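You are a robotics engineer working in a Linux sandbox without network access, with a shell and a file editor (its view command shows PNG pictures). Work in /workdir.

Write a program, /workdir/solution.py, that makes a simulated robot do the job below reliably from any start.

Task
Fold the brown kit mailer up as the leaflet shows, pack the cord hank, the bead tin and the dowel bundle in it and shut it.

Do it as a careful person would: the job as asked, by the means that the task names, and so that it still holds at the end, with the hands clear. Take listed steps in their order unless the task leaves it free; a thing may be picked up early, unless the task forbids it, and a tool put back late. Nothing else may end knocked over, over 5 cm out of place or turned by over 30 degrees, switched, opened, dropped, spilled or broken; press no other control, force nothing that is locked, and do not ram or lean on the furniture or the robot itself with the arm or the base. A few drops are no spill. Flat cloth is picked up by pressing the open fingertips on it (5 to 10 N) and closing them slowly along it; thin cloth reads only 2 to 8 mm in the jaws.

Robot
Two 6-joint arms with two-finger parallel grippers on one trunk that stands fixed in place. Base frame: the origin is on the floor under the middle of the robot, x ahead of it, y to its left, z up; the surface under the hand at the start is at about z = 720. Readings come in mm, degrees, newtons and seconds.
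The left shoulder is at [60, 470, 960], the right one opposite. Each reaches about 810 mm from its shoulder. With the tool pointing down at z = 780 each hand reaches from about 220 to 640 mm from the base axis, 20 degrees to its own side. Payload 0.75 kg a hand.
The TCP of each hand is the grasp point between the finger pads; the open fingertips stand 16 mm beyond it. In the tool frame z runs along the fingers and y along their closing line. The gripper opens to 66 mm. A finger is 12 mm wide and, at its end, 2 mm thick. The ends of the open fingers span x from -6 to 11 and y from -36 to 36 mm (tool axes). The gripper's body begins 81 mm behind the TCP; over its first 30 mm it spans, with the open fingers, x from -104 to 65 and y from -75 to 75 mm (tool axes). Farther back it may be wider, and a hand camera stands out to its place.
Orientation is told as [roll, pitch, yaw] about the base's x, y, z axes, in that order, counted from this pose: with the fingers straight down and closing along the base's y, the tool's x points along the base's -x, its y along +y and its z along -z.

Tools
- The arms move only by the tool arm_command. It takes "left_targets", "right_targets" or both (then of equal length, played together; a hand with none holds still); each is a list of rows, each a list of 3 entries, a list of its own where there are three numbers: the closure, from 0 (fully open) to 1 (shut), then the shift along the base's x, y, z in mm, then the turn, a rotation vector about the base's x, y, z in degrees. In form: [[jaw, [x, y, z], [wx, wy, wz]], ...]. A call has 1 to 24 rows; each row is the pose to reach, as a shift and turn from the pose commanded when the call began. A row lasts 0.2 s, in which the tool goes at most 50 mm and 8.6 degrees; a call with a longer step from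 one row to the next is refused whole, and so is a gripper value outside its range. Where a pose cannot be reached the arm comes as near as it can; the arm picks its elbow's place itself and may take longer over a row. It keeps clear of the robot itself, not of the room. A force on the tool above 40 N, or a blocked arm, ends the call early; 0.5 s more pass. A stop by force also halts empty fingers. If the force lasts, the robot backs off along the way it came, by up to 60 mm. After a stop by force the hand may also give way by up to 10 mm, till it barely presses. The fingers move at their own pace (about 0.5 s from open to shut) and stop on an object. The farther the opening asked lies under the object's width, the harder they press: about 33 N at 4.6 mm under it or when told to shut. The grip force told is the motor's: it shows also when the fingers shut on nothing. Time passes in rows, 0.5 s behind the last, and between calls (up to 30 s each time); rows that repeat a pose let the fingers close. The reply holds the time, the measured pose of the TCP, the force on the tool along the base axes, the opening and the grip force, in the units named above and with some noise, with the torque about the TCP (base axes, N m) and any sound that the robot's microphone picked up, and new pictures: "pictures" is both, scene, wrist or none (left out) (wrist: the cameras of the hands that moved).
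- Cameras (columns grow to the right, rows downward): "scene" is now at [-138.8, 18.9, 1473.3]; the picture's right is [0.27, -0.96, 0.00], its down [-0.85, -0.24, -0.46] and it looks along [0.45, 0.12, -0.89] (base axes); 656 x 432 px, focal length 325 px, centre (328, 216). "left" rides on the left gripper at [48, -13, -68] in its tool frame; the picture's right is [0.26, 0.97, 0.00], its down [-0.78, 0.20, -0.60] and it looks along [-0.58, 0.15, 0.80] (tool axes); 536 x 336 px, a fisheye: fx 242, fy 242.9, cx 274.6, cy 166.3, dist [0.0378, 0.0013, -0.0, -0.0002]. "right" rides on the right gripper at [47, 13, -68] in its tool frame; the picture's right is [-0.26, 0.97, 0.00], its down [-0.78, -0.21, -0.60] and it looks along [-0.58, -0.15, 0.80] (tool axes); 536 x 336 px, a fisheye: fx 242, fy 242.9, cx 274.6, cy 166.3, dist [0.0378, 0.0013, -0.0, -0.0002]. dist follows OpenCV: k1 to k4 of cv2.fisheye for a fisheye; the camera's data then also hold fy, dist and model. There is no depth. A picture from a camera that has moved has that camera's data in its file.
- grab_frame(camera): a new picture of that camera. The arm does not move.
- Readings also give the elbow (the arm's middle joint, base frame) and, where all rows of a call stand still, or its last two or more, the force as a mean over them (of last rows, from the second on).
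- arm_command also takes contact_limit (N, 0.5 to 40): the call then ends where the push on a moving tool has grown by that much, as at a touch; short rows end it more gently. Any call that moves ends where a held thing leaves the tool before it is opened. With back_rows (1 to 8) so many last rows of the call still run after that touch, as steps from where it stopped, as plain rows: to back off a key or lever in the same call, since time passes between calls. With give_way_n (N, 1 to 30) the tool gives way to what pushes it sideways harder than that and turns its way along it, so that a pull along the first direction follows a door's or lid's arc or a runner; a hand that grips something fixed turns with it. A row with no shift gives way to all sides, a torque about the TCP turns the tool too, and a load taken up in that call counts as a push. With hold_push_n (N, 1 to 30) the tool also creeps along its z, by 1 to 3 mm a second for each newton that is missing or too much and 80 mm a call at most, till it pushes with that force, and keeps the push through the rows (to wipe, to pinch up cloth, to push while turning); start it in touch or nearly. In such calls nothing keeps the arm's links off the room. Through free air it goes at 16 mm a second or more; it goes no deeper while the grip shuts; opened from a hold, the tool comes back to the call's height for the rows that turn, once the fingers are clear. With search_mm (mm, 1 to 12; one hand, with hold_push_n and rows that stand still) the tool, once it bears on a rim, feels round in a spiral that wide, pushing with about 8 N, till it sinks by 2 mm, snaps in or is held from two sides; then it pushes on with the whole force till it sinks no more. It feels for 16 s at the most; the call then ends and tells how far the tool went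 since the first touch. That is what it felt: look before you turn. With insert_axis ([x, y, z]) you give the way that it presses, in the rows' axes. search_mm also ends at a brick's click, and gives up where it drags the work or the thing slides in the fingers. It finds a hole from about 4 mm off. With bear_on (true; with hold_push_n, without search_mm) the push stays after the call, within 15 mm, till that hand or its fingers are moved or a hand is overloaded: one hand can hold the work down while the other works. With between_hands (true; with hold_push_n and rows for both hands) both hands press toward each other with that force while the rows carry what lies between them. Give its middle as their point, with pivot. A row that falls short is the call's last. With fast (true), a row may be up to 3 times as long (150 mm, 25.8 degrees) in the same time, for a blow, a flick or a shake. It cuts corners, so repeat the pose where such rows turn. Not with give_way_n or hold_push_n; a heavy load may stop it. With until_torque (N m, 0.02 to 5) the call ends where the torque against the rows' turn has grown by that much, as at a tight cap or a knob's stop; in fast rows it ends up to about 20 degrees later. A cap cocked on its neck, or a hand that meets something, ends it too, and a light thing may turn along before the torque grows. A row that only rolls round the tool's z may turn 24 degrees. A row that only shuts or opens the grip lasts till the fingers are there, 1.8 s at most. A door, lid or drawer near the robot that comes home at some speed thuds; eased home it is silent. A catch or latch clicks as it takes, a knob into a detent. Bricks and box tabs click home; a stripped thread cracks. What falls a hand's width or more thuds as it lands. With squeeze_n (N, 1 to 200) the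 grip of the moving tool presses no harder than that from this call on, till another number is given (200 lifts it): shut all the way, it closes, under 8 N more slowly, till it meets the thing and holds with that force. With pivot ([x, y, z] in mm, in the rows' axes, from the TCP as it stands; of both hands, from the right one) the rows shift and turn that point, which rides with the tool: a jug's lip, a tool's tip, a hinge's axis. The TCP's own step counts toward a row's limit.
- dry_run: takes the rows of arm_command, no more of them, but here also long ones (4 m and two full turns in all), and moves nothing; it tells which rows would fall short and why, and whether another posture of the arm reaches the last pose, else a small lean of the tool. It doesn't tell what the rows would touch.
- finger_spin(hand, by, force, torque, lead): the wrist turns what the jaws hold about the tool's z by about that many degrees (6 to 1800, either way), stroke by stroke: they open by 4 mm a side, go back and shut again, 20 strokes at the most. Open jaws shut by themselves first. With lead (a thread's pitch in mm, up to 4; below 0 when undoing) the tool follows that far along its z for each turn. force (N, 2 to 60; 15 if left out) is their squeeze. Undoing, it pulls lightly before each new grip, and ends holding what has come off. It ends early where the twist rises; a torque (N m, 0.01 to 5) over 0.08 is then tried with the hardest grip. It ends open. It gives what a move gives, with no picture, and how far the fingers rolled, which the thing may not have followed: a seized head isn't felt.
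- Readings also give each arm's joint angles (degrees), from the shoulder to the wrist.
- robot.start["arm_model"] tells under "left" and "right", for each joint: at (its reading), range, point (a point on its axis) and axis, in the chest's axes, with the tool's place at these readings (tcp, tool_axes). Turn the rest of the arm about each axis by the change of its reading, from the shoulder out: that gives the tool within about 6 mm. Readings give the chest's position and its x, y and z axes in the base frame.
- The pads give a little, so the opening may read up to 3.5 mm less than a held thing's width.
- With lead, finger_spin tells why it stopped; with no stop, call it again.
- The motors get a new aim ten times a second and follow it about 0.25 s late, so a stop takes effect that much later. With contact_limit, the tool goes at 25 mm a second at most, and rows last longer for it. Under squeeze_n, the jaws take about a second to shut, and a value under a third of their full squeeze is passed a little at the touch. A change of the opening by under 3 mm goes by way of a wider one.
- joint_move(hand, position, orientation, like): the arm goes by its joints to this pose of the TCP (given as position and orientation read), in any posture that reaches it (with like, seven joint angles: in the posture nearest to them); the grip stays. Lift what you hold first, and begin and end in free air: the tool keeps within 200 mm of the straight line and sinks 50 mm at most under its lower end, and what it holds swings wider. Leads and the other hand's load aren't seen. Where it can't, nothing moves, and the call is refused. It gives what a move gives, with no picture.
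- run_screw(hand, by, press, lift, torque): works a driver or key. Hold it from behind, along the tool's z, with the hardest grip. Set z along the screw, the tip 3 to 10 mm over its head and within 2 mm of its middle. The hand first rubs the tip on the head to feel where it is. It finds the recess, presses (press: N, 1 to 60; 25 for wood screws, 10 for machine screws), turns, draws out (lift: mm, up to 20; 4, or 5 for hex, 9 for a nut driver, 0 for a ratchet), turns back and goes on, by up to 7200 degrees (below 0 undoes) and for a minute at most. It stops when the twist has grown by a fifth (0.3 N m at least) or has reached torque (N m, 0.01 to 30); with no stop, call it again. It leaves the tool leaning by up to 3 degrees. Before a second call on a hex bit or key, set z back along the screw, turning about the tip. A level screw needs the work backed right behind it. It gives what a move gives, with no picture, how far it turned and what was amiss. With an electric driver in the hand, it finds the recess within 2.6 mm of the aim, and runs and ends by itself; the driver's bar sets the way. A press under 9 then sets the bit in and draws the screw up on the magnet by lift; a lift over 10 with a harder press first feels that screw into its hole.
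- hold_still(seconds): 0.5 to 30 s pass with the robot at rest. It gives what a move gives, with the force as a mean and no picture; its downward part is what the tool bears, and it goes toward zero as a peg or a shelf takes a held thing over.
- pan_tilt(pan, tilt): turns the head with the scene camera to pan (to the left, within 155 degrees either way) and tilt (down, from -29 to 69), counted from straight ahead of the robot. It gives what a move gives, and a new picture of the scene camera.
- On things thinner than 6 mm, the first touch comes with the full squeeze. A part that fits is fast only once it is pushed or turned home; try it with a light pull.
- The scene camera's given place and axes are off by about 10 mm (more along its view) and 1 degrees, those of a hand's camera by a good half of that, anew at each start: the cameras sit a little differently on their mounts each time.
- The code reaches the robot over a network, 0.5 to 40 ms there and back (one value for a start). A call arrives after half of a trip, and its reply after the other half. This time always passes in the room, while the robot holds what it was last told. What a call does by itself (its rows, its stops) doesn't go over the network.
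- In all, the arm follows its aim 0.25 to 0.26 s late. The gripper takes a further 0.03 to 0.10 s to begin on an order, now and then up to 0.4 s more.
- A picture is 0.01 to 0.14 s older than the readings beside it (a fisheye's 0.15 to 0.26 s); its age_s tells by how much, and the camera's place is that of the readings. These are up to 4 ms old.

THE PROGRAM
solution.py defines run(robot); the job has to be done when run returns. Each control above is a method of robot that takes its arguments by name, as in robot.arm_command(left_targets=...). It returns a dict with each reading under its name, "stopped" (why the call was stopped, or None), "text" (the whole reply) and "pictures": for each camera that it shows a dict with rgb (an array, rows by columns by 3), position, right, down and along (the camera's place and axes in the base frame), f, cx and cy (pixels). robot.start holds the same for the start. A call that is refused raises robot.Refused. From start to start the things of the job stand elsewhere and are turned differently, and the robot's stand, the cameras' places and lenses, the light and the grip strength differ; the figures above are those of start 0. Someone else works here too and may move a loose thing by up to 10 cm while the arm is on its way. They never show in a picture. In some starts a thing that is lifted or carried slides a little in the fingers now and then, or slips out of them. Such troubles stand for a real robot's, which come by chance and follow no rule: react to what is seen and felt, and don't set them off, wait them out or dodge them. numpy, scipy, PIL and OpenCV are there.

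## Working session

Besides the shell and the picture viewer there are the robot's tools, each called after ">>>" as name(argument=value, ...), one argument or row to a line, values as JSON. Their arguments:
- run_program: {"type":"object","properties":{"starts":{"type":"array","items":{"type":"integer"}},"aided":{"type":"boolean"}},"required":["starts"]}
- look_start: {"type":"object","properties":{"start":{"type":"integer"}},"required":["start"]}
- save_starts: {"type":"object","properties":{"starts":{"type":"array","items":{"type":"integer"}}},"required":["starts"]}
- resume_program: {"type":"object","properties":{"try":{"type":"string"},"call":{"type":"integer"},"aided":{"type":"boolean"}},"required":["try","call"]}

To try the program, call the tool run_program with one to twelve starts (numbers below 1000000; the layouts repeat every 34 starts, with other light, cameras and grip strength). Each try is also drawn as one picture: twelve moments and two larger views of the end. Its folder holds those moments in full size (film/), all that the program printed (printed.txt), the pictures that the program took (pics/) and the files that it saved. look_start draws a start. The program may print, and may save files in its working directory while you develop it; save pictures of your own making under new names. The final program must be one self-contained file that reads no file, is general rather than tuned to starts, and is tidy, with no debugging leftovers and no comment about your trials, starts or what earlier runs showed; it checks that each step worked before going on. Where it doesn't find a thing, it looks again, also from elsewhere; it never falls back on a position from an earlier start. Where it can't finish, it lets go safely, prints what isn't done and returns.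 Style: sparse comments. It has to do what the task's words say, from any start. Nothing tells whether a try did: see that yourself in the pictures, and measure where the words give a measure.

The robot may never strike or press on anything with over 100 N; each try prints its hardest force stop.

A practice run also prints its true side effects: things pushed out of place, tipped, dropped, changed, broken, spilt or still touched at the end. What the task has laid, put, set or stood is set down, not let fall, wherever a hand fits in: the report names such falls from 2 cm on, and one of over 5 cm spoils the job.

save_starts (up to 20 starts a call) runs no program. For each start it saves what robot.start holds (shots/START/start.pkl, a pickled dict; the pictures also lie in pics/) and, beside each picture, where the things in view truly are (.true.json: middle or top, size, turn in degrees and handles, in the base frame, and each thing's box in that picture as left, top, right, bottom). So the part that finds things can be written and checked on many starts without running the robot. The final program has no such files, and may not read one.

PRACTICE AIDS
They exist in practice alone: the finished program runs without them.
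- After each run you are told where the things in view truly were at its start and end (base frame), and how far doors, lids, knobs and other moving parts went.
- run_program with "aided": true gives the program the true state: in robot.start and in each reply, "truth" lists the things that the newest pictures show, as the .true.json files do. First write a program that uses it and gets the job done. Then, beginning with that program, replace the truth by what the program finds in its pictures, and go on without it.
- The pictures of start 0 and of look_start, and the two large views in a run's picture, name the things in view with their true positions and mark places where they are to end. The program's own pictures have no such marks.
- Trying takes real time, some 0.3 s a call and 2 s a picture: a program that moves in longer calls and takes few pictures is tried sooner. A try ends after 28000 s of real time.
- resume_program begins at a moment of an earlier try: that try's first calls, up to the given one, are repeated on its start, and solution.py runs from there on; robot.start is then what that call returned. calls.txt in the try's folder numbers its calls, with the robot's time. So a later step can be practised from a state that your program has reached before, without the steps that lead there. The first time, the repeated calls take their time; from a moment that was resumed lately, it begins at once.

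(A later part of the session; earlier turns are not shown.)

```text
truly, at the end (base frame, mm): brown kit mailer left wall top middle [387.0, 70.0, 780.0], turned to 89.2 degrees (shut 90.0, open 0.0); brown kit mailer right wall top middle [398.0, -110.0, 780.0], turned to 88.3 degrees (shut 90.0, open 0.0); brown kit mailer left front ear middle [354.0, 68.0, 751.0], turned to 89.4 degrees (shut 90.0, open 0.0); brown kit mailer right front ear middle [366.0, -112.0, 751.0], turned to 89.4 degrees (shut 90.0, open 0.0); brown kit mailer left outer wall middle [387.0, 73.0, 751.0], turned to 89.5 degrees (shut 90.0, open 0.0); brown kit mailer left lid wing middle [388.0, 58.0, 756.0], turned to 99.5 degrees (shut 90.0, open 0.0); brown kit mailer right outer wall middle [398.0, -113.0, 751.0], turned to 89.5 degrees (shut 90.0, open 0.0); brown kit mailer left inner wall middle [387.0, 66.0, 751.0], turned to 90.1 degrees (shut 90.0, open 0.0); brown kit mailer right lid wing middle [398.0, -99.0, 756.0], turned to 99.0 degrees (shut 90.0, open 0.0); brown kit mailer right inner wall middle [398.0, -106.0, 751.0], turned to 91.0 degrees (shut 90.0, open 0.0); brown kit mailer lid middle [393.0, -20.0, 777.0], turned to 91.2 degrees (shut 90.0, open 0.0); brown kit mailer front wall middle [336.0, -24.0, 750.0], turned to 85.4 degrees (shut 90.0, open 0.0); brown kit mailer tuck flap middle [341.0, -23.0, 749.0], turned to 88.3 degrees (shut 90.0, open 0.0); brown kit mailer back wall middle [446.0, -17.0, 751.0], turned to 91.3 degrees (shut 90.0, open 0.0); yellow cord peg middle [327.0, 367.0, 730.0], turned -90.0 degrees; yellow swag cord middle [239.0, 435.0, 724.0]
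truly, parts that move: brown kit mailer left inner wall turns from 90 (shut) to 0 (open) degrees: 0 at the start, 0 to 105.8 on the way, 90.1 at the end; brown kit mailer left wall top turns from 90 (shut) to 0 (open) degrees: 0 at the start, -0.6 to 98.2 on the way, 89.2 at the end; brown kit mailer left outer wall turns from 90 (shut) to 0 (open) degrees: -0 at the start, -0.9 to 90.6 on the way, 89.5 at the end; brown kit mailer left back ear turns from 90 (shut) to 0 (open) degrees: 0 at the start, -19.4 to 146.1 on the way, 89.4 at the end; brown kit mailer right outer wall turns from 90 (shut) to 0 (open) degrees: -0 at the start, -0.2 to 90.5 on the way, 89.5 at the end; brown kit mailer right back ear turns from 90 (shut) to 0 (open) degrees: 0 at the start, -19.4 to 142.9 on the way, 89.5 at the end; brown kit mailer right wall top turns from 90 (shut) to 0 (open) degrees: 0 at the start, -0.9 to 98.1 on the way, 88.3 at the end; brown kit mailer right front ear turns from 90 (shut) to 0 (open) degrees: -0 at the start, -19.9 to 147.5 on the way, 89.4 at the end

start 25: the program ran to its end; ended at 1250 s after 510 calls; force stops 0; side effects: none; picture: runs/083_start25/film.png
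truly, at the start (base frame, mm): brown kit mailer middle [284.0, -128.0, 721.0], turned -68.0 degrees; cord hank middle [343.0, 106.0, 730.0], turned 11.0 degrees; brown kit mailer inside top [288.0, -126.0, 723.0], turned -68.0 degrees; bead tin middle [357.0, 203.0, 730.0], turned 9.0 degrees; dowel bundle middle [443.0, -347.0, 728.0], turned -121.0 degrees; brown kit mailer right inner wall middle [355.0, -301.0, 721.0], turned to 0.0 degrees (shut 90.0, open 0.0); brown kit mailer right wall top middle [343.0, -271.0, 721.0], turned to 0.0 degrees (shut 90.0, open 0.0); brown kit mailer right outer wall middle [331.0, -241.0, 721.0], turned to -0.0 degrees (shut 90.0, open 0.0); brown kit mailer left lid wing middle [398.0, 30.0, 721.0], turned to 0.0 degrees (shut 90.0, open 0.0); brown kit mailer right back ear middle [403.0, -202.0, 721.0], turned to 0.0 degrees (shut 90.0, open 0.0); brown kit mailer left back ear middle [317.0, 8.0, 721.0], turned to 0.0 degrees (shut 90.0, open 0.0); brown kit mailer left wall top middle [226.0, 15.0, 721.0], turned to 0.0 degrees (shut 90.0, open 0.0); brown kit mailer left inner wall middle [214.0, 45.0, 721.0], turned to 0.0 degrees (shut 90.0, open 0.0); brown kit mailer left outer wall middle [238.0, -15.0, 721.0], turned to -0.0 degrees (shut 90.0, open 0.0); brown kit mailer right lid wing middle [476.0, -161.0, 721.0], turned to 0.0 degrees (shut 90.0, open 0.0); brown kit mailer right front ear middle [252.0, -264.0, 721.0], turned to -0.0 degrees (shut 90.0, open 0.0)
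truly, at the end (base frame, mm): brown kit mailer left wall top middle [404.0, 56.0, 780.0], turned to 87.7 degrees (shut 90.0, open 0.0); brown kit mailer right wall top middle [407.0, -125.0, 780.0], turned to 88.8 degrees (shut 90.0, open 0.0); brown kit mailer left front ear middle [371.0, 55.0, 751.0], turned to 89.4 degrees (shut 90.0, open 0.0); brown kit mailer right front ear middle [373.0, -125.0, 751.0], turned to 89.4 degrees (shut 90.0, open 0.0); brown kit mailer left outer wall middle [404.0, 59.0, 751.0], turned to 89.5 degrees (shut 90.0, open 0.0); brown kit mailer left lid wing middle [405.0, 44.0, 756.0], turned to 98.2 degrees (shut 90.0, open 0.0); brown kit mailer left inner wall middle [404.0, 52.0, 751.0], turned to 91.6 degrees (shut 90.0, open 0.0); brown kit mailer right outer wall middle [407.0, -128.0, 751.0], turned to 89.5 degrees (shut 90.0, open 0.0); brown kit mailer right lid wing middle [407.0, -113.0, 756.0], turned to 98.3 degrees (shut 90.0, open 0.0); brown kit mailer right inner wall middle [407.0, -121.0, 751.0], turned to 90.5 degrees (shut 90.0, open 0.0); brown kit mailer lid middle [406.0, -35.0, 777.0], turned to 91.2 degrees (shut 90.0, open 0.0); brown kit mailer front wall middle [348.0, -35.0, 750.0], turned to 83.9 degrees (shut 90.0, open 0.0); brown kit mailer tuck flap middle [354.0, -35.0, 749.0], turned to 88.2 degrees (shut 90.0, open 0.0); brown kit mailer back wall middle [459.0, -34.0, 751.0], turned to 91.3 degrees (shut 90.0, open 0.0); yellow cord peg middle [327.0, 317.0, 730.0], turned -90.0 degrees; yellow swag cord middle [239.0, 385.0, 724.0]
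truly, parts that move: brown kit mailer right inner wall turns from 90 (shut) to 0 (open) degrees: 0 at the start, 0 to 102.4 on the way, 90.5 at the end; brown kit mailer right wall top turns from 90 (shut) to 0 (open) degrees: 0 at the start, -0.9 to 97.9 on the way, 88.8 at the end; brown kit mailer right outer wall turns from 90 (shut) to 0 (open) degrees: -0 at the start, -0.9 to 90.5 on the way, 89.5 at the end; brown kit mailer left lid wing turns from 90 (shut) to 0 (open) degrees: 0 at the start, -1.2 to 165.3 on the way, 98.2 at the end; brown kit mailer right back ear turns from 90 (shut) to 0 (open) degrees: 0 at the start, -17.8 to 147.5 on the way, 89.5 at the end; brown kit mailer left back ear turns from 90 (shut) to 0 (open) degrees: 0 at the start, -17.8 to 150.5 on the way, 89.4 at the end; brown kit mailer left wall top turns from 90 (shut) to 0 (open) degrees: 0 at the start, -0.8 to 98.3 on the way, 87.7 at the end; brown kit mailer left inner wall turns from 90 (shut) to 0 (open) degrees: 0 at the start, -1.2 to 108.4 on the way, 91.6 at the end

start 26: the program ran to its end; ended at 1102 s after 439 calls; force stops 0; side effects: none; picture: runs/083_start26/film.png
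truly, at the start (base frame, mm): brown kit mailer middle [314.0, 117.0, 721.0], turned -109.0 degrees; cord hank middle [503.0, 351.0, 730.0], turned -163.0 degrees; brown kit mailer inside top [318.0, 115.0, 723.0], turned -109.0 degrees; bead tin middle [530.0, 276.0, 730.0], turned 162.0 degrees; dowel bundle middle [463.0, -222.0, 728.0], turned 103.0 degrees; yellow cord peg middle [377.0, 467.0, 730.0], turned -90.0 degrees; brown kit mailer left inner wall middle [375.0, 293.0, 721.0], turned to 0.0 degrees (shut 90.0, open 0.0); brown kit mailer right back ear middle [354.0, -18.0, 721.0], turned to 0.0 degrees (shut 90.0, open 0.0); brown kit mailer left wall top middle [365.0, 263.0, 721.0], turned to 0.0 degrees (shut 90.0, open 0.0); brown kit mailer right wall top middle [263.0, -30.0, 721.0], turned to 0.0 degrees (shut 90.0, open 0.0); brown kit mailer right inner wall middle [253.0, -60.0, 721.0], turned to 0.0 degrees (shut 90.0, open 0.0); brown kit mailer right lid wing middle [436.0, -35.0, 721.0], turned to 0.0 degrees (shut 90.0, open 0.0); brown kit mailer right outer wall middle [274.0, 1.0, 721.0], turned to -0.0 degrees (shut 90.0, open 0.0); brown kit mailer left outer wall middle [354.0, 232.0, 721.0], turned to -0.0 degrees (shut 90.0, open 0.0); brown kit mailer left front ear middle [274.0, 251.0, 721.0], turned to -0.0 degrees (shut 90.0, open 0.0); yellow swag cord middle [289.0, 535.0, 724.0]
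truly, at the end (base frame, mm): brown kit mailer left wall top middle [401.0, 99.0, 780.0], turned to 88.4 degrees (shut 90.0, open 0.0); brown kit mailer right wall top middle [404.0, -81.0, 780.0], turned to 87.6 degrees (shut 90.0, open 0.0); brown kit mailer left front ear middle [367.0, 99.0, 752.0], turned to 89.4 degrees (shut 90.0, open 0.0); brown kit mailer right front ear middle [371.0, -81.0, 752.0], turned to 89.4 degrees (shut 90.0, open 0.0); brown kit mailer left outer wall middle [401.0, 103.0, 751.0], turned to 89.5 degrees (shut 90.0, open 0.0); brown kit mailer left lid wing middle [402.0, 88.0, 756.0], turned to 98.8 degrees (shut 90.0, open 0.0); brown kit mailer right outer wall middle [404.0, -84.0, 751.0], turned to 89.5 degrees (shut 90.0, open 0.0); brown kit mailer left inner wall middle [401.0, 96.0, 751.0], turned to 90.9 degrees (shut 90.0, open 0.0); brown kit mailer right lid wing middle [404.0, -69.0, 756.0], turned to 101.2 degrees (shut 90.0, open 0.0); brown kit mailer right inner wall middle [404.0, -77.0, 751.0], turned to 91.7 degrees (shut 90.0, open 0.0); brown kit mailer lid middle [403.0, 9.0, 777.0], turned to 91.2 degrees (shut 90.0, open 0.0); brown kit mailer front wall middle [345.0, 8.0, 750.0], turned to 83.8 degrees (shut 90.0, open 0.0); brown kit mailer tuck flap middle [351.0, 8.0, 749.0], turned to 88.2 degrees (shut 90.0, open 0.0); brown kit mailer back wall middle [456.0, 10.0, 751.0], turned to 91.3 degrees (shut 90.0, open 0.0); yellow cord peg middle [377.0, 467.0, 730.0], turned -90.0 degrees; yellow swag cord middle [289.0, 535.0, 724.0]
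truly, parts that move: brown kit mailer left inner wall turns from 90 (shut) to 0 (open) degrees: 0 at the start, 0 to 109.2 on the way, 90.9 at the end; brown kit mailer right back ear turns from 90 (shut) to 0 (open) degrees: 0 at the start, -18 to 146.6 on the way, 89.5 at the end; brown kit mailer left wall top turns from 90 (shut) to 0 (open) degrees: 0 at the start, -0.9 to 96.2 on the way, 88.4 at the end; brown kit mailer right wall top turns from 90 (shut) to 0 (open) degrees: 0 at the start, -0.8 to 96.5 on the way, 87.6 at the end; brown kit mailer right inner wall turns from 90 (shut) to 0 (open) degrees: 0 at the start, 0 to 109.3 on the way, 91.7 at the end; brown kit mailer right lid wing turns from 90 (shut) to 0 (open) degrees: 0 at the start, -11.7 to 170.2 on the way, 101.2 at the end; brown kit mailer right outer wall turns from 90 (shut) to 0 (open) degrees: -0 at the start, -0.1 to 90.6 on the way, 89.5 at the end; brown kit mailer left outer wall turns from 90 (shut) to 0 (open) degrees: -0 at the start, -0.1 to 90.7 on the way, 89.5 at the end

start 27: the program ran to its end; ended at 1232 s after 483 calls; force stops 0; side effects: none; picture: runs/083_start27/film.png
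truly, at the start (base frame, mm): brown kit mailer middle [324.0, 98.0, 721.0], turned -89.0 degrees; cord hank middle [582.0, 289.0, 730.0], turned 117.0 degrees; brown kit mailer inside top [328.0, 98.0, 723.0], turned -89.0 degrees; bead tin middle [391.0, 367.0, 730.0], turned -117.0 degrees; dowel bundle middle [530.0, -124.0, 728.0], turned 70.0 degrees; brown kit mailer right outer wall middle [326.0, -24.0, 721.0], turned to -0.0 degrees (shut 90.0, open 0.0); brown kit mailer right wall top middle [327.0, -57.0, 721.0], turned to 0.0 degrees (shut 90.0, open 0.0); brown kit mailer right back ear middle [408.0, -14.0, 721.0], turned to 0.0 degrees (shut 90.0, open 0.0); brown kit mailer right inner wall middle [328.0, -88.0, 721.0], turned to 0.0 degrees (shut 90.0, open 0.0); brown kit mailer right front ear middle [245.0, -17.0, 721.0], turned to -0.0 degrees (shut 90.0, open 0.0); brown kit mailer back wall middle [408.0, 100.0, 721.0], turned to -0.0 degrees (shut 90.0, open 0.0); brown kit mailer right lid wing middle [491.0, -2.0, 721.0], turned to 0.0 degrees (shut 90.0, open 0.0); brown kit mailer front wall middle [242.0, 97.0, 721.0], turned to 0.0 degrees (shut 90.0, open 0.0); brown kit mailer lid middle [489.0, 101.0, 721.0], turned to -0.0 degrees (shut 90.0, open 0.0); brown kit mailer left inner wall middle [321.0, 285.0, 721.0], turned to 0.0 degrees (shut 90.0, open 0.0); brown kit mailer left wall top middle [322.0, 253.0, 721.0], turned to 0.0 degrees (shut 90.0, open 0.0)
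truly, at the end (base frame, mm): brown kit mailer left wall top middle [389.0, 98.0, 780.0], turned to 88.4 degrees (shut 90.0, open 0.0); brown kit mailer right wall top middle [401.0, -83.0, 780.0], turned to 87.5 degrees (shut 90.0, open 0.0); brown kit mailer left front ear middle [356.0, 95.0, 752.0], turned to 89.4 degrees (shut 90.0, open 0.0); brown kit mailer right front ear middle [367.0, -85.0, 752.0], turned to 89.4 degrees (shut 90.0, open 0.0); brown kit mailer left outer wall middle [389.0, 101.0, 751.0], turned to 89.5 degrees (shut 90.0, open 0.0); brown kit mailer left inner wall middle [390.0, 94.0, 751.0], turned to 90.9 degrees (shut 90.0, open 0.0); brown kit mailer left lid wing middle [395.0, 88.0, 756.0], turned to 94.9 degrees (shut 90.0, open 0.0); brown kit mailer right outer wall middle [401.0, -86.0, 751.0], turned to 89.5 degrees (shut 90.0, open 0.0); brown kit mailer right inner wall middle [401.0, -79.0, 751.0], turned to 91.8 degrees (shut 90.0, open 0.0); brown kit mailer right lid wing middle [405.0, -71.0, 756.0], turned to 97.8 degrees (shut 90.0, open 0.0); brown kit mailer lid middle [400.0, 8.0, 777.0], turned to 95.9 degrees (shut 90.0, open 0.0); brown kit mailer front wall middle [338.0, 4.0, 750.0], turned to 83.8 degrees (shut 90.0, open 0.0); brown kit mailer tuck flap middle [346.0, 4.0, 749.0], turned to 82.9 degrees (shut 90.0, open 0.0); brown kit mailer back wall middle [451.0, 11.0, 751.0], turned to 86.6 degrees (shut 90.0, open 0.0); yellow cord peg middle [377.0, 467.0, 730.0], turned -90.0 degrees; yellow swag cord middle [289.0, 535.0, 724.0]
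truly, parts that move: brown kit mailer right outer wall turns from 90 (shut) to 0 (open) degrees: -0 at the start, -2.5 to 90.7 on the way, 89.5 at the end; brown kit mailer right wall top turns from 90 (shut) to 0 (open) degrees: 0 at the start, -0.6 to 95.9 on the way, 87.5 at the end; brown kit mailer right back ear turns from 90 (shut) to 0 (open) degrees: 0 at the start, -17.9 to 141.1 on the way, 89.4 at the end; brown kit mailer right inner wall turns from 90 (shut) to 0 (open) degrees: 0 at the start, 0 to 108.8 on the way, 91.8 at the end; brown kit mailer right front ear turns from 90 (shut) to 0 (open) degrees: -0 at the start, -18.3 to 159.1 on the way, 89.4 at the end; brown kit mailer back wall turns from 90 (shut) to 0 (open) degrees: -0 at the start, -0.1 to 98.2 on the way, 86.6 at the end; brown kit mailer right lid wing turns from 90 (shut) to 0 (open) degrees: 0 at the start, -12.4 to 164.6 on the way, 97.8 at the end; brown kit mailer front wall turns from 90 (shut) to 0 (open) degrees: 0 at the start, 0 to 144.2 on the way, 83.8 at the end

start 28: the program ran to its end; ended at 1298 s after 523 calls; force stops 0; side effects: none; picture: runs/083_start28/film.png
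truly, at the start (base frame, mm): brown kit mailer middle [326.0, 22.0, 721.0], turned -55.0 degrees; cord hank middle [483.0, 303.0, 730.0], turned -61.0 degrees; brown kit mailer inside top [330.0, 24.0, 723.0], turned -55.0 degrees; bead tin middle [403.0, 270.0, 730.0], turned 175.0 degrees; dowel bundle middle [526.0, -211.0, 728.0], turned -119.0 degrees; brown kit mailer right front ear middle [325.0, -118.0, 721.0], turned to -0.0 degrees (shut 90.0, open 0.0); brown kit mailer right outer wall middle [397.0, -78.0, 721.0], turned to -0.0 degrees (shut 90.0, open 0.0); brown kit mailer right wall top middle [416.0, -104.0, 721.0], turned to 0.0 degrees (shut 90.0, open 0.0); brown kit mailer front wall middle [259.0, -26.0, 721.0], turned to 0.0 degrees (shut 90.0, open 0.0); brown kit mailer right inner wall middle [434.0, -130.0, 721.0], turned to 0.0 degrees (shut 90.0, open 0.0); brown kit mailer right back ear middle [459.0, -23.0, 721.0], turned to 0.0 degrees (shut 90.0, open 0.0); brown kit mailer left lid wing middle [402.0, 202.0, 721.0], turned to 0.0 degrees (shut 90.0, open 0.0); brown kit mailer back wall middle [394.0, 70.0, 721.0], turned to -0.0 degrees (shut 90.0, open 0.0); brown kit mailer tuck flap middle [524.0, 162.0, 721.0], turned to -0.0 degrees (shut 90.0, open 0.0); green cord peg middle [492.0, 468.0, 730.0], turned -90.0 degrees; yellow cord peg middle [327.0, 417.0, 730.0], turned -90.0 degrees
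truly, at the end (base frame, mm): brown kit mailer left wall top middle [393.0, 88.0, 780.0], turned to 88.2 degrees (shut 90.0, open 0.0); brown kit mailer right wall top middle [396.0, -93.0, 780.0], turned to 87.7 degrees (shut 90.0, open 0.0); brown kit mailer left front ear middle [360.0, 87.0, 751.0], turned to 89.4 degrees (shut 90.0, open 0.0); brown kit mailer right front ear middle [363.0, -93.0, 751.0], turned to 89.4 degrees (shut 90.0, open 0.0); brown kit mailer left outer wall middle [393.0, 91.0, 751.0], turned to 89.5 degrees (shut 90.0, open 0.0); brown kit mailer left lid wing middle [394.0, 76.0, 756.0], turned to 100.2 degrees (shut 90.0, open 0.0); brown kit mailer left inner wall middle [393.0, 84.0, 751.0], turned to 91.1 degrees (shut 90.0, open 0.0); brown kit mailer right outer wall middle [396.0, -96.0, 751.0], turned to 89.5 degrees (shut 90.0, open 0.0); brown kit mailer right lid wing middle [396.0, -81.0, 756.0], turned to 99.1 degrees (shut 90.0, open 0.0); brown kit mailer right inner wall middle [396.0, -89.0, 751.0], turned to 91.6 degrees (shut 90.0, open 0.0); brown kit mailer lid middle [395.0, -2.0, 777.0], turned to 91.2 degrees (shut 90.0, open 0.0); brown kit mailer front wall middle [338.0, -3.0, 750.0], turned to 84.9 degrees (shut 90.0, open 0.0); brown kit mailer tuck flap middle [343.0, -3.0, 749.0], turned to 88.2 degrees (shut 90.0, open 0.0); brown kit mailer back wall middle [448.0, -2.0, 751.0], turned to 91.3 degrees (shut 90.0, open 0.0); yellow cord peg middle [327.0, 417.0, 730.0], turned -90.0 degrees; yellow swag cord middle [239.0, 485.0, 724.0]
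truly, parts that move: brown kit mailer right front ear turns from 90 (shut) to 0 (open) degrees: -0 at the start, -21.6 to 153.1 on the way, 89.4 at the end; brown kit mailer right outer wall turns from 90 (shut) to 0 (open) degrees: -0 at the start, -1.6 to 90.5 on the way, 89.5 at the end; brown kit mailer right wall top turns from 90 (shut) to 0 (open) degrees: 0 at the start, -0.8 to 97.8 on the way, 87.7 at the end; brown kit mailer front wall turns from 90 (shut) to 0 (open) degrees: 0 at the start, 0 to 145.4 on the way, 84.9 at the end; brown kit mailer right inner wall turns from 90 (shut) to 0 (open) degrees: 0 at the start, 0 to 109.2 on the way, 91.6 at the end; brown kit mailer right back ear turns from 90 (shut) to 0 (open) degrees: 0 at the start, -19.3 to 142.1 on the way, 89.5 at the end; brown kit mailer left lid wing turns from 90 (shut) to 0 (open) degrees: 0 at the start, -0.3 to 168.7 on the way, 100.2 at the end; brown kit mailer back wall turns from 90 (shut) to 0 (open) degrees: -0 at the start, -0 to 97.7 on the way, 91.3 at the end

start 29: the program ran to its end; ended at 1318 s after 546 calls; force stops 1, the hardest at 40 N; side effects: none; picture: runs/083_start29/film.png
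truly, at the start (base frame, mm): brown kit mailer middle [320.0, 11.0, 721.0], turned -120.0 degrees; cord hank middle [424.0, 289.0, 730.0], turned -149.0 degrees; brown kit mailer inside top [324.0, 9.0, 723.0], turned -120.0 degrees; bead tin middle [257.0, 243.0, 730.0], turned -170.0 degrees; dowel bundle middle [370.0, -285.0, 728.0], turned 78.0 degrees; brown kit mailer back wall middle [392.0, -31.0, 721.0], turned to -0.0 degrees (shut 90.0, open 0.0); brown kit mailer right back ear middle [334.0, -129.0, 721.0], turned to 0.0 degrees (shut 90.0, open 0.0); brown kit mailer right outer wall middle [259.0, -95.0, 721.0], turned to -0.0 degrees (shut 90.0, open 0.0); brown kit mailer right wall top middle [242.0, -123.0, 721.0], turned to 0.0 degrees (shut 90.0, open 0.0); brown kit mailer right lid wing middle [411.0, -162.0, 721.0], turned to 0.0 degrees (shut 90.0, open 0.0); brown kit mailer lid middle [463.0, -72.0, 721.0], turned to -0.0 degrees (shut 90.0, open 0.0); brown kit mailer right inner wall middle [226.0, -150.0, 721.0], turned to 0.0 degrees (shut 90.0, open 0.0); brown kit mailer front wall middle [249.0, 52.0, 721.0], turned to 0.0 degrees (shut 90.0, open 0.0); brown kit mailer right front ear middle [193.0, -46.0, 721.0], turned to -0.0 degrees (shut 90.0, open 0.0); brown kit mailer left inner wall middle [415.0, 172.0, 721.0], turned to 0.0 degrees (shut 90.0, open 0.0); brown kit mailer left back ear middle [448.0, 68.0, 721.0], turned to 0.0 degrees (shut 90.0, open 0.0)
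truly, at the end (base frame, mm): brown kit mailer left wall top middle [382.0, 112.0, 780.0], turned to 88.8 degrees (shut 90.0, open 0.0); brown kit mailer right wall top middle [396.0, -68.0, 780.0], turned to 86.9 degrees (shut 90.0, open 0.0); brown kit mailer left front ear middle [349.0, 110.0, 751.0], turned to 89.4 degrees (shut 90.0, open 0.0); brown kit mailer right front ear middle [363.0, -70.0, 751.0], turned to 89.4 degrees (shut 90.0, open 0.0); brown kit mailer left outer wall middle [382.0, 116.0, 751.0], turned to 89.5 degrees (shut 90.0, open 0.0); brown kit mailer left lid wing middle [384.0, 103.0, 756.0], turned to 94.7 degrees (shut 90.0, open 0.0); brown kit mailer left inner wall middle [383.0, 109.0, 751.0], turned to 90.5 degrees (shut 90.0, open 0.0); brown kit mailer right outer wall middle [396.0, -71.0, 751.0], turned to 89.5 degrees (shut 90.0, open 0.0); brown kit mailer right lid wing middle [395.0, -57.0, 756.0], turned to 97.0 degrees (shut 90.0, open 0.0); brown kit mailer right inner wall middle [395.0, -64.0, 751.0], turned to 92.4 degrees (shut 90.0, open 0.0); brown kit mailer lid middle [389.0, 22.0, 777.0], turned to 91.2 degrees (shut 90.0, open 0.0); brown kit mailer front wall middle [332.0, 18.0, 750.0], turned to 84.4 degrees (shut 90.0, open 0.0); brown kit mailer tuck flap middle [338.0, 19.0, 749.0], turned to 88.2 degrees (shut 90.0, open 0.0); brown kit mailer back wall middle [442.0, 26.0, 751.0], turned to 91.3 degrees (shut 90.0, open 0.0); yellow cord peg middle [327.0, 417.0, 730.0], turned -90.0 degrees; yellow swag cord middle [239.0, 485.0, 724.0]
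truly, parts that move: brown kit mailer back wall turns from 90 (shut) to 0 (open) degrees: -0 at the start, -0 to 95.4 on the way, 91.3 at the end; brown kit mailer right back ear turns from 90 (shut) to 0 (open) degrees: 0 at the start, -18.5 to 141.8 on the way, 89.5 at the end; brown kit mailer right outer wall turns from 90 (shut) to 0 (open) degrees: -0 at the start, -2 to 90.6 on the way, 89.5 at the end; brown kit mailer right wall top turns from 90 (shut) to 0 (open) degrees: 0 at the start, -0.9 to 96.3 on the way, 86.9 at the end; brown kit mailer right lid wing turns from 90 (shut) to 0 (open) degrees: 0 at the start, -15.8 to 163.4 on the way, 97 at the end; brown kit mailer lid turns from 90 (shut) to 0 (open) degrees: -0 at the start, -6.5 to 91.2 on the way, 91.2 at the end; brown kit mailer right inner wall turns from 90 (shut) to 0 (open) degrees: 0 at the start, -0.9 to 109.3 on the way, 92.4 at the end; brown kit mailer front wall turns from 90 (shut) to 0 (open) degrees: 0 at the start, 0 to 143.3 on the way, 84.4 at the end

start 31: the program ran to its end; ended at 1243 s after 502 calls; force stops 0; side effects: none; picture: runs/083_start31/film.png
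truly, at the start (base frame, mm): brown kit mailer middle [348.0, 32.0, 721.0], turned -75.0 degrees; cord hank middle [410.0, 279.0, 730.0], turned 98.0 degrees; brown kit mailer inside top [351.0, 34.0, 723.0], turned -75.0 degrees; bead tin middle [482.0, 324.0, 730.0], turned -30.0 degrees; dowel bundle middle [538.0, -269.0, 728.0], turned 158.0 degrees; brown kit mailer right outer wall middle [380.0, -86.0, 721.0], turned to -0.0 degrees (shut 90.0, open 0.0); brown kit mailer right front ear middle [299.0, -99.0, 721.0], turned to -0.0 degrees (shut 90.0, open 0.0); brown kit mailer right wall top middle [389.0, -117.0, 721.0], turned to 0.0 degrees (shut 90.0, open 0.0); brown kit mailer left inner wall middle [298.0, 212.0, 721.0], turned to 0.0 degrees (shut 90.0, open 0.0); brown kit mailer left wall top middle [306.0, 182.0, 721.0], turned to 0.0 degrees (shut 90.0, open 0.0); brown kit mailer right inner wall middle [397.0, -147.0, 721.0], turned to 0.0 degrees (shut 90.0, open 0.0); brown kit mailer left back ear middle [396.0, 164.0, 721.0], turned to 0.0 degrees (shut 90.0, open 0.0); brown kit mailer left outer wall middle [315.0, 151.0, 721.0], turned to -0.0 degrees (shut 90.0, open 0.0); brown kit mailer right back ear middle [456.0, -55.0, 721.0], turned to 0.0 degrees (shut 90.0, open 0.0); brown kit mailer front wall middle [268.0, 10.0, 721.0], turned to 0.0 degrees (shut 90.0, open 0.0); brown kit mailer left lid wing middle [479.0, 176.0, 721.0], turned to 0.0 degrees (shut 90.0, open 0.0)
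truly, at the end (base frame, mm): brown kit mailer left wall top middle [398.0, 101.0, 780.0], turned to 88.5 degrees (shut 90.0, open 0.0); brown kit mailer right wall top middle [416.0, -79.0, 780.0], turned to 89.0 degrees (shut 90.0, open 0.0); brown kit mailer left front ear middle [365.0, 97.0, 751.0], turned to 89.4 degrees (shut 90.0, open 0.0); brown kit mailer right front ear middle [383.0, -82.0, 751.0], turned to 89.4 degrees (shut 90.0, open 0.0); brown kit mailer left outer wall middle [397.0, 104.0, 751.0], turned to 89.5 degrees (shut 90.0, open 0.0); brown kit mailer right outer wall middle [416.0, -82.0, 751.0], turned to 89.5 degrees (shut 90.0, open 0.0); brown kit mailer left lid wing middle [400.0, 89.0, 756.0], turned to 101.0 degrees (shut 90.0, open 0.0); brown kit mailer right lid wing middle [416.0, -67.0, 756.0], turned to 99.5 degrees (shut 90.0, open 0.0); brown kit mailer left inner wall middle [398.0, 97.0, 751.0], turned to 90.8 degrees (shut 90.0, open 0.0); brown kit mailer right inner wall middle [416.0, -75.0, 751.0], turned to 90.3 degrees (shut 90.0, open 0.0); brown kit mailer lid middle [407.0, 11.0, 777.0], turned to 91.2 degrees (shut 90.0, open 0.0); brown kit mailer front wall middle [351.0, 5.0, 750.0], turned to 84.9 degrees (shut 90.0, open 0.0); brown kit mailer tuck flap middle [356.0, 6.0, 749.0], turned to 88.2 degrees (shut 90.0, open 0.0); brown kit mailer back wall middle [460.0, 16.0, 751.0], turned to 91.3 degrees (shut 90.0, open 0.0); yellow cord peg middle [377.0, 417.0, 730.0], turned -90.0 degrees; yellow swag cord middle [289.0, 485.0, 724.0]
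truly, parts that move: brown kit mailer right outer wall turns from 90 (shut) to 0 (open) degrees: -0 at the start, -1.6 to 90.5 on the way, 89.5 at the end; brown kit mailer right front ear turns from 90 (shut) to 0 (open) degrees: -0 at the start, -22.8 to 153.7 on the way, 89.4 at the end; brown kit mailer right wall top turns from 90 (shut) to 0 (open) degrees: 0 at the start, -0.8 to 97.2 on the way, 89 at the end; brown kit mailer left inner wall turns from 90 (shut) to 0 (open) degrees: 0 at the start, 0 to 109.5 on the way, 90.8 at the end; brown kit mailer left wall top turns from 90 (shut) to 0 (open) degrees: 0 at the start, -1 to 97.7 on the way, 88.5 at the end; brown kit mailer right inner wall turns from 90 (shut) to 0 (open) degrees: 0 at the start, -0.4 to 108.8 on the way, 90.3 at the end; brown kit mailer left back ear turns from 90 (shut) to 0 (open) degrees: 0 at the start, -19.3 to 146.7 on the way, 89.4 at the end; brown kit mailer left outer wall turns from 90 (shut) to 0 (open) degrees: -0 at the start, -0.8 to 90.6 on the way, 89.5 at the end

start 33: the program ran to its end; ended at 1345 s after 502 calls; force stops 1, the hardest at 40 N; side effects: none; picture: runs/083_start33/film.png
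truly, at the start (base frame, mm): brown kit mailer middle [244.0, 111.0, 721.0], turned -78.0 degrees; cord hank middle [540.0, 274.0, 730.0], turned 102.0 degrees; brown kit mailer inside top [248.0, 112.0, 723.0], turned -78.0 degrees; bead tin middle [416.0, 349.0, 730.0], turned -45.0 degrees; dowel bundle middle [434.0, -171.0, 728.0], turned -32.0 degrees; yellow cord peg middle [327.0, 417.0, 730.0], turned -90.0 degrees; green cord peg middle [492.0, 468.0, 730.0], turned -90.0 degrees; green swag cord middle [422.0, 510.0, 725.0]; yellow cord peg middle [327.0, 553.0, 730.0], turned -90.0 degrees; brown kit mailer left lid wing middle [384.0, 247.0, 721.0], turned to 0.0 degrees (shut 90.0, open 0.0); yellow swag cord middle [239.0, 485.0, 724.0]; green cord peg middle [492.0, 552.0, 730.0], turned -90.0 degrees; brown kit mailer left back ear middle [300.0, 239.0, 721.0], turned to 0.0 degrees (shut 90.0, open 0.0); brown kit mailer left inner wall middle [205.0, 293.0, 721.0], turned to 0.0 degrees (shut 90.0, open 0.0); brown kit mailer left wall top middle [211.0, 262.0, 721.0], turned to 0.0 degrees (shut 90.0, open 0.0); brown kit mailer left outer wall middle [218.0, 231.0, 721.0], turned to -0.0 degrees (shut 90.0, open 0.0)
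truly, at the end (base frame, mm): brown kit mailer left wall top middle [399.0, 98.0, 780.0], turned to 90.3 degrees (shut 90.0, open 0.0); brown kit mailer right wall top middle [408.0, -82.0, 779.0], turned to 90.8 degrees (shut 90.0, open 0.0); brown kit mailer left front ear middle [365.0, 96.0, 751.0], turned to 89.4 degrees (shut 90.0, open 0.0); brown kit mailer right front ear middle [375.0, -84.0, 751.0], turned to 89.5 degrees (shut 90.0, open 0.0); brown kit mailer left outer wall middle [398.0, 101.0, 751.0], turned to 89.5 degrees (shut 90.0, open 0.0); brown kit mailer left lid wing middle [400.0, 87.0, 756.0], turned to 96.5 degrees (shut 90.0, open 0.0); brown kit mailer right outer wall middle [408.0, -86.0, 751.0], turned to 89.5 degrees (shut 90.0, open 0.0); brown kit mailer right lid wing middle [408.0, -71.0, 756.0], turned to 99.2 degrees (shut 90.0, open 0.0); brown kit mailer left inner wall middle [399.0, 94.0, 751.0], turned to 89.0 degrees (shut 90.0, open 0.0); brown kit mailer right inner wall middle [408.0, -78.0, 751.0], turned to 88.5 degrees (shut 90.0, open 0.0); brown kit mailer lid middle [404.0, 8.0, 777.0], turned to 91.2 degrees (shut 90.0, open 0.0); brown kit mailer front wall middle [347.0, 5.0, 750.0], turned to 84.1 degrees (shut 90.0, open 0.0); brown kit mailer tuck flap middle [352.0, 5.0, 749.0], turned to 88.2 degrees (shut 90.0, open 0.0); brown kit mailer back wall middle [457.0, 11.0, 751.0], turned to 91.3 degrees (shut 90.0, open 0.0); yellow cord peg middle [327.0, 417.0, 730.0], turned -90.0 degrees; yellow swag cord middle [239.0, 485.0, 724.0]
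truly, parts that move: brown kit mailer left lid wing turns from 90 (shut) to 0 (open) degrees: 0 at the start, 0 to 162.9 on the way, 96.5 at the end; brown kit mailer left back ear turns from 90 (shut) to 0 (open) degrees: 0 at the start, -19.1 to 140.5 on the way, 89.4 at the end; brown kit mailer left inner wall turns from 90 (shut) to 0 (open) degrees: 0 at the start, 0 to 109.4 on the way, 89 at the end; brown kit mailer left wall top turns from 90 (shut) to 0 (open) degrees: 0 at the start, -0.9 to 97.5 on the way, 90.3 at the end; brown kit mailer left outer wall turns from 90 (shut) to 0 (open) degrees: -0 at the start, -0.2 to 90.6 on the way, 89.5 at the end; brown kit mailer lid turns from 90 (shut) to 0 (open) degrees: -0 at the start, -4.1 to 91.3 on the way, 91.2 at the end; brown kit mailer back wall turns from 90 (shut) to 0 (open) degrees: -0 at the start, -0.1 to 96.7 on the way, 91.3 at the end; brown kit mailer right wall top turns from 90 (shut) to 0 (open) degrees: 0 at the start, -0.8 to 98.9 on the way, 90.8 at the end
```

```bash
cd /workdir; cp -r src src_083; for d in runs/083*; do echo "## ${d:9}"; sed -E 's/ +/ /g; s/\(the readings.*//' $d/out.txt | grep -E '!!|PRINT|GAVE|CRASH|Lid=(5|6|7|8|9|10)[0-9]' | grep -v click | cut -c1-190; done
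```

```text
## start21
 !! 259 ['lift:1050', 'unpin:1046', 'roll_over:1434'] ['stopped in row 5 (right hand): the held thing left the tool; the commanded pose is now the measured one']
 !! 262 ['latch:1452', 'roll_over:1437', 'roll_side:1469'] ['stopped in row 3 (right hand): the held thing left the tool; the commanded pose is now the measured one']
 !! 319 ['latch:1452', 'roll_over:1437', 'roll_side:1469'] ['stopped in row 3 (left hand): the held thing left the tool; the commanded pose is now the measured one']
501 seen [400. -26. 1.] s0.98 Lid=93(91) Tk=84(88)
## start22
 !! 296 ['lift:1050', 'unpin:1046', 'roll_over:1434'] ['stopped in row 3 (left hand): the held thing left the tool; the commanded pose is now the measured one']
 !! 455 ['shut:1580', 'placed:1821', 'close:1910'] ['stopped in row 2 (left hand): the held thing left the tool; the commanded pose is now the measured one']
467 seen [406. -5. 2.] s0.99 Lid=92(91) Tk=85(88)
## start24
 !! 434 ['shut:1580', 'placed:1821', 'close:1910'] ['stopped in row 2 (left hand): the held thing left the tool; the commanded pose is now the measured one']
 !! 435 ['shut:1580', 'placed:1821', 'close:1910'] ['stopped in row 1 (left hand): the held thing left the tool; the commanded pose is now the measured one']
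445 seen [396. -19. 3.] s0.98 Lid=95(91) Tk=82(88)
## start25
 !! 352 ['latch:1452', 'roll_over:1437', 'roll_side:1469'] ['stopped in row 3 (left hand): the held thing left the tool; the commanded pose is now the measured one']
 !! 353 ['latch:1452', 'roll_over:1437', 'roll_side:1469'] ['stopped in row 1 (left hand): the held thing left the tool; the commanded pose is now the measured one']
510 seen [404. -37. 0.] s1.00 Lid=93(91) Tk=84(88)
## start26
 !! 230 ['latch:1452', 'roll_over:1437', 'roll_side:1469'] ['stopped in row 3 (right hand): the held thing left the tool; the commanded pose is now the measured one']
 !! 286 ['lift:1050', 'unpin:1046', 'roll_over:1434'] ['stopped in row 6 (left hand): the held thing left the tool; the commanded pose is now the measured one']
 !! 289 ['latch:1452', 'roll_over:1437', 'roll_side:1469'] ['stopped in row 3 (left hand): the held thing left the tool; the commanded pose is now the measured one']
439 seen [405. 7. 1.] s0.99 Lid=95(91) Tk=83(88)
## start27
 !! 246 ['roll_over:1432', 'roll_side:1469', 'placed:1821'] ['stopped in row 14 (right hand): the held thing left the tool; the commanded pose is now the measured one']
 !! 250 ['latch:1452', 'roll_over:1437', 'roll_side:1469'] ['stopped in row 3 (right hand): the held thing left the tool; the commanded pose is now the measured one']
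 !! 326 ['latch:1452', 'roll_over:1437', 'roll_side:1469'] ['stopped in row 3 (left hand): the held thing left the tool; the commanded pose is now the measured one']
 !! 473 ['shut:1580', 'placed:1821', 'close:1910'] ['stopped in row 2 (left hand): the held thing left the tool; the commanded pose is now the measured one']
483 seen [402. 9. 4.] s0.99 Lid=101(96) Tk=76(83)
## start28
523 seen [400. 3. 1.] s0.96 Lid=94(91) Tk=83(88)
## start29
PRINT move the cord hank out of the way: the cord hank is not in the fingers
PRINT lift the lid: a flap slid off the right fingertip
 !! 135 ['drag:1154', 'try_once:1788', 'attempt:1797'] ['stopped in row 4 (left hand): the force on the tool passed its limit at 40 N 
PRINT slide the mailer into place: stopped in row 4 (left hand): the force on the tool passed its limit at 40 N 
PRINT roll the right wall: a flap slid off the right fingertip
 !! 329 ['roll_over:1435', 'roll_side:1469', 'placed:1821'] ['stopped in row 5 (right hand): the held thing left the tool; the commanded pose is now the measured one']
 !! 389 ['roll_over:1432', 'roll_side:1469', 'placed:1821'] ['stopped in row 14 (left hand): the held thing left the tool; the commanded pose is now the measured one']
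546 seen [395. 22. 4.] s0.97 Lid=95(91) Tk=82(88)
## start31
 !! 288 ['latch:1452', 'roll_over:1437', 'roll_side:1469'] ['stopped in row 3 (right hand): the held thing left the tool; the commanded pose is now the measured one']
 !! 347 ['latch:1452', 'roll_over:1437', 'roll_side:1469'] ['stopped in row 3 (left hand): the held thing left the tool; the commanded pose is now the measured one']
502 seen [408. 11. 5.] s0.98 Lid=95(91) Tk=82(88)
## start33
 !! 39 ['drag:1154', 'try_once:1788', 'attempt:1797'] ['stopped in row 3 (left hand): the force on the tool passed its limit at 40 N 
PRINT slide the mailer into place: stopped in row 3 (left hand): the force on the tool passed its limit at 40 N 
PRINT roll the right wall: a flap slid off the right fingertip
 !! 276 ['latch:1452', 'roll_over:1437', 'roll_side:1469'] ['stopped in row 3 (right hand): the held thing left the tool; the commanded pose is now the measured one']
 !! 335 ['latch:1452', 'roll_over:1437', 'roll_side:1469'] ['stopped in row 3 (left hand): the held thing left the tool; the commanded pose is now the measured one']
495 seen [401. 13. 3.] s0.94 Lid=75(72) Tk=85(98)
502 seen [401. 14. 3.] s0.95 Lid=97(91) Tk=81(88)
```

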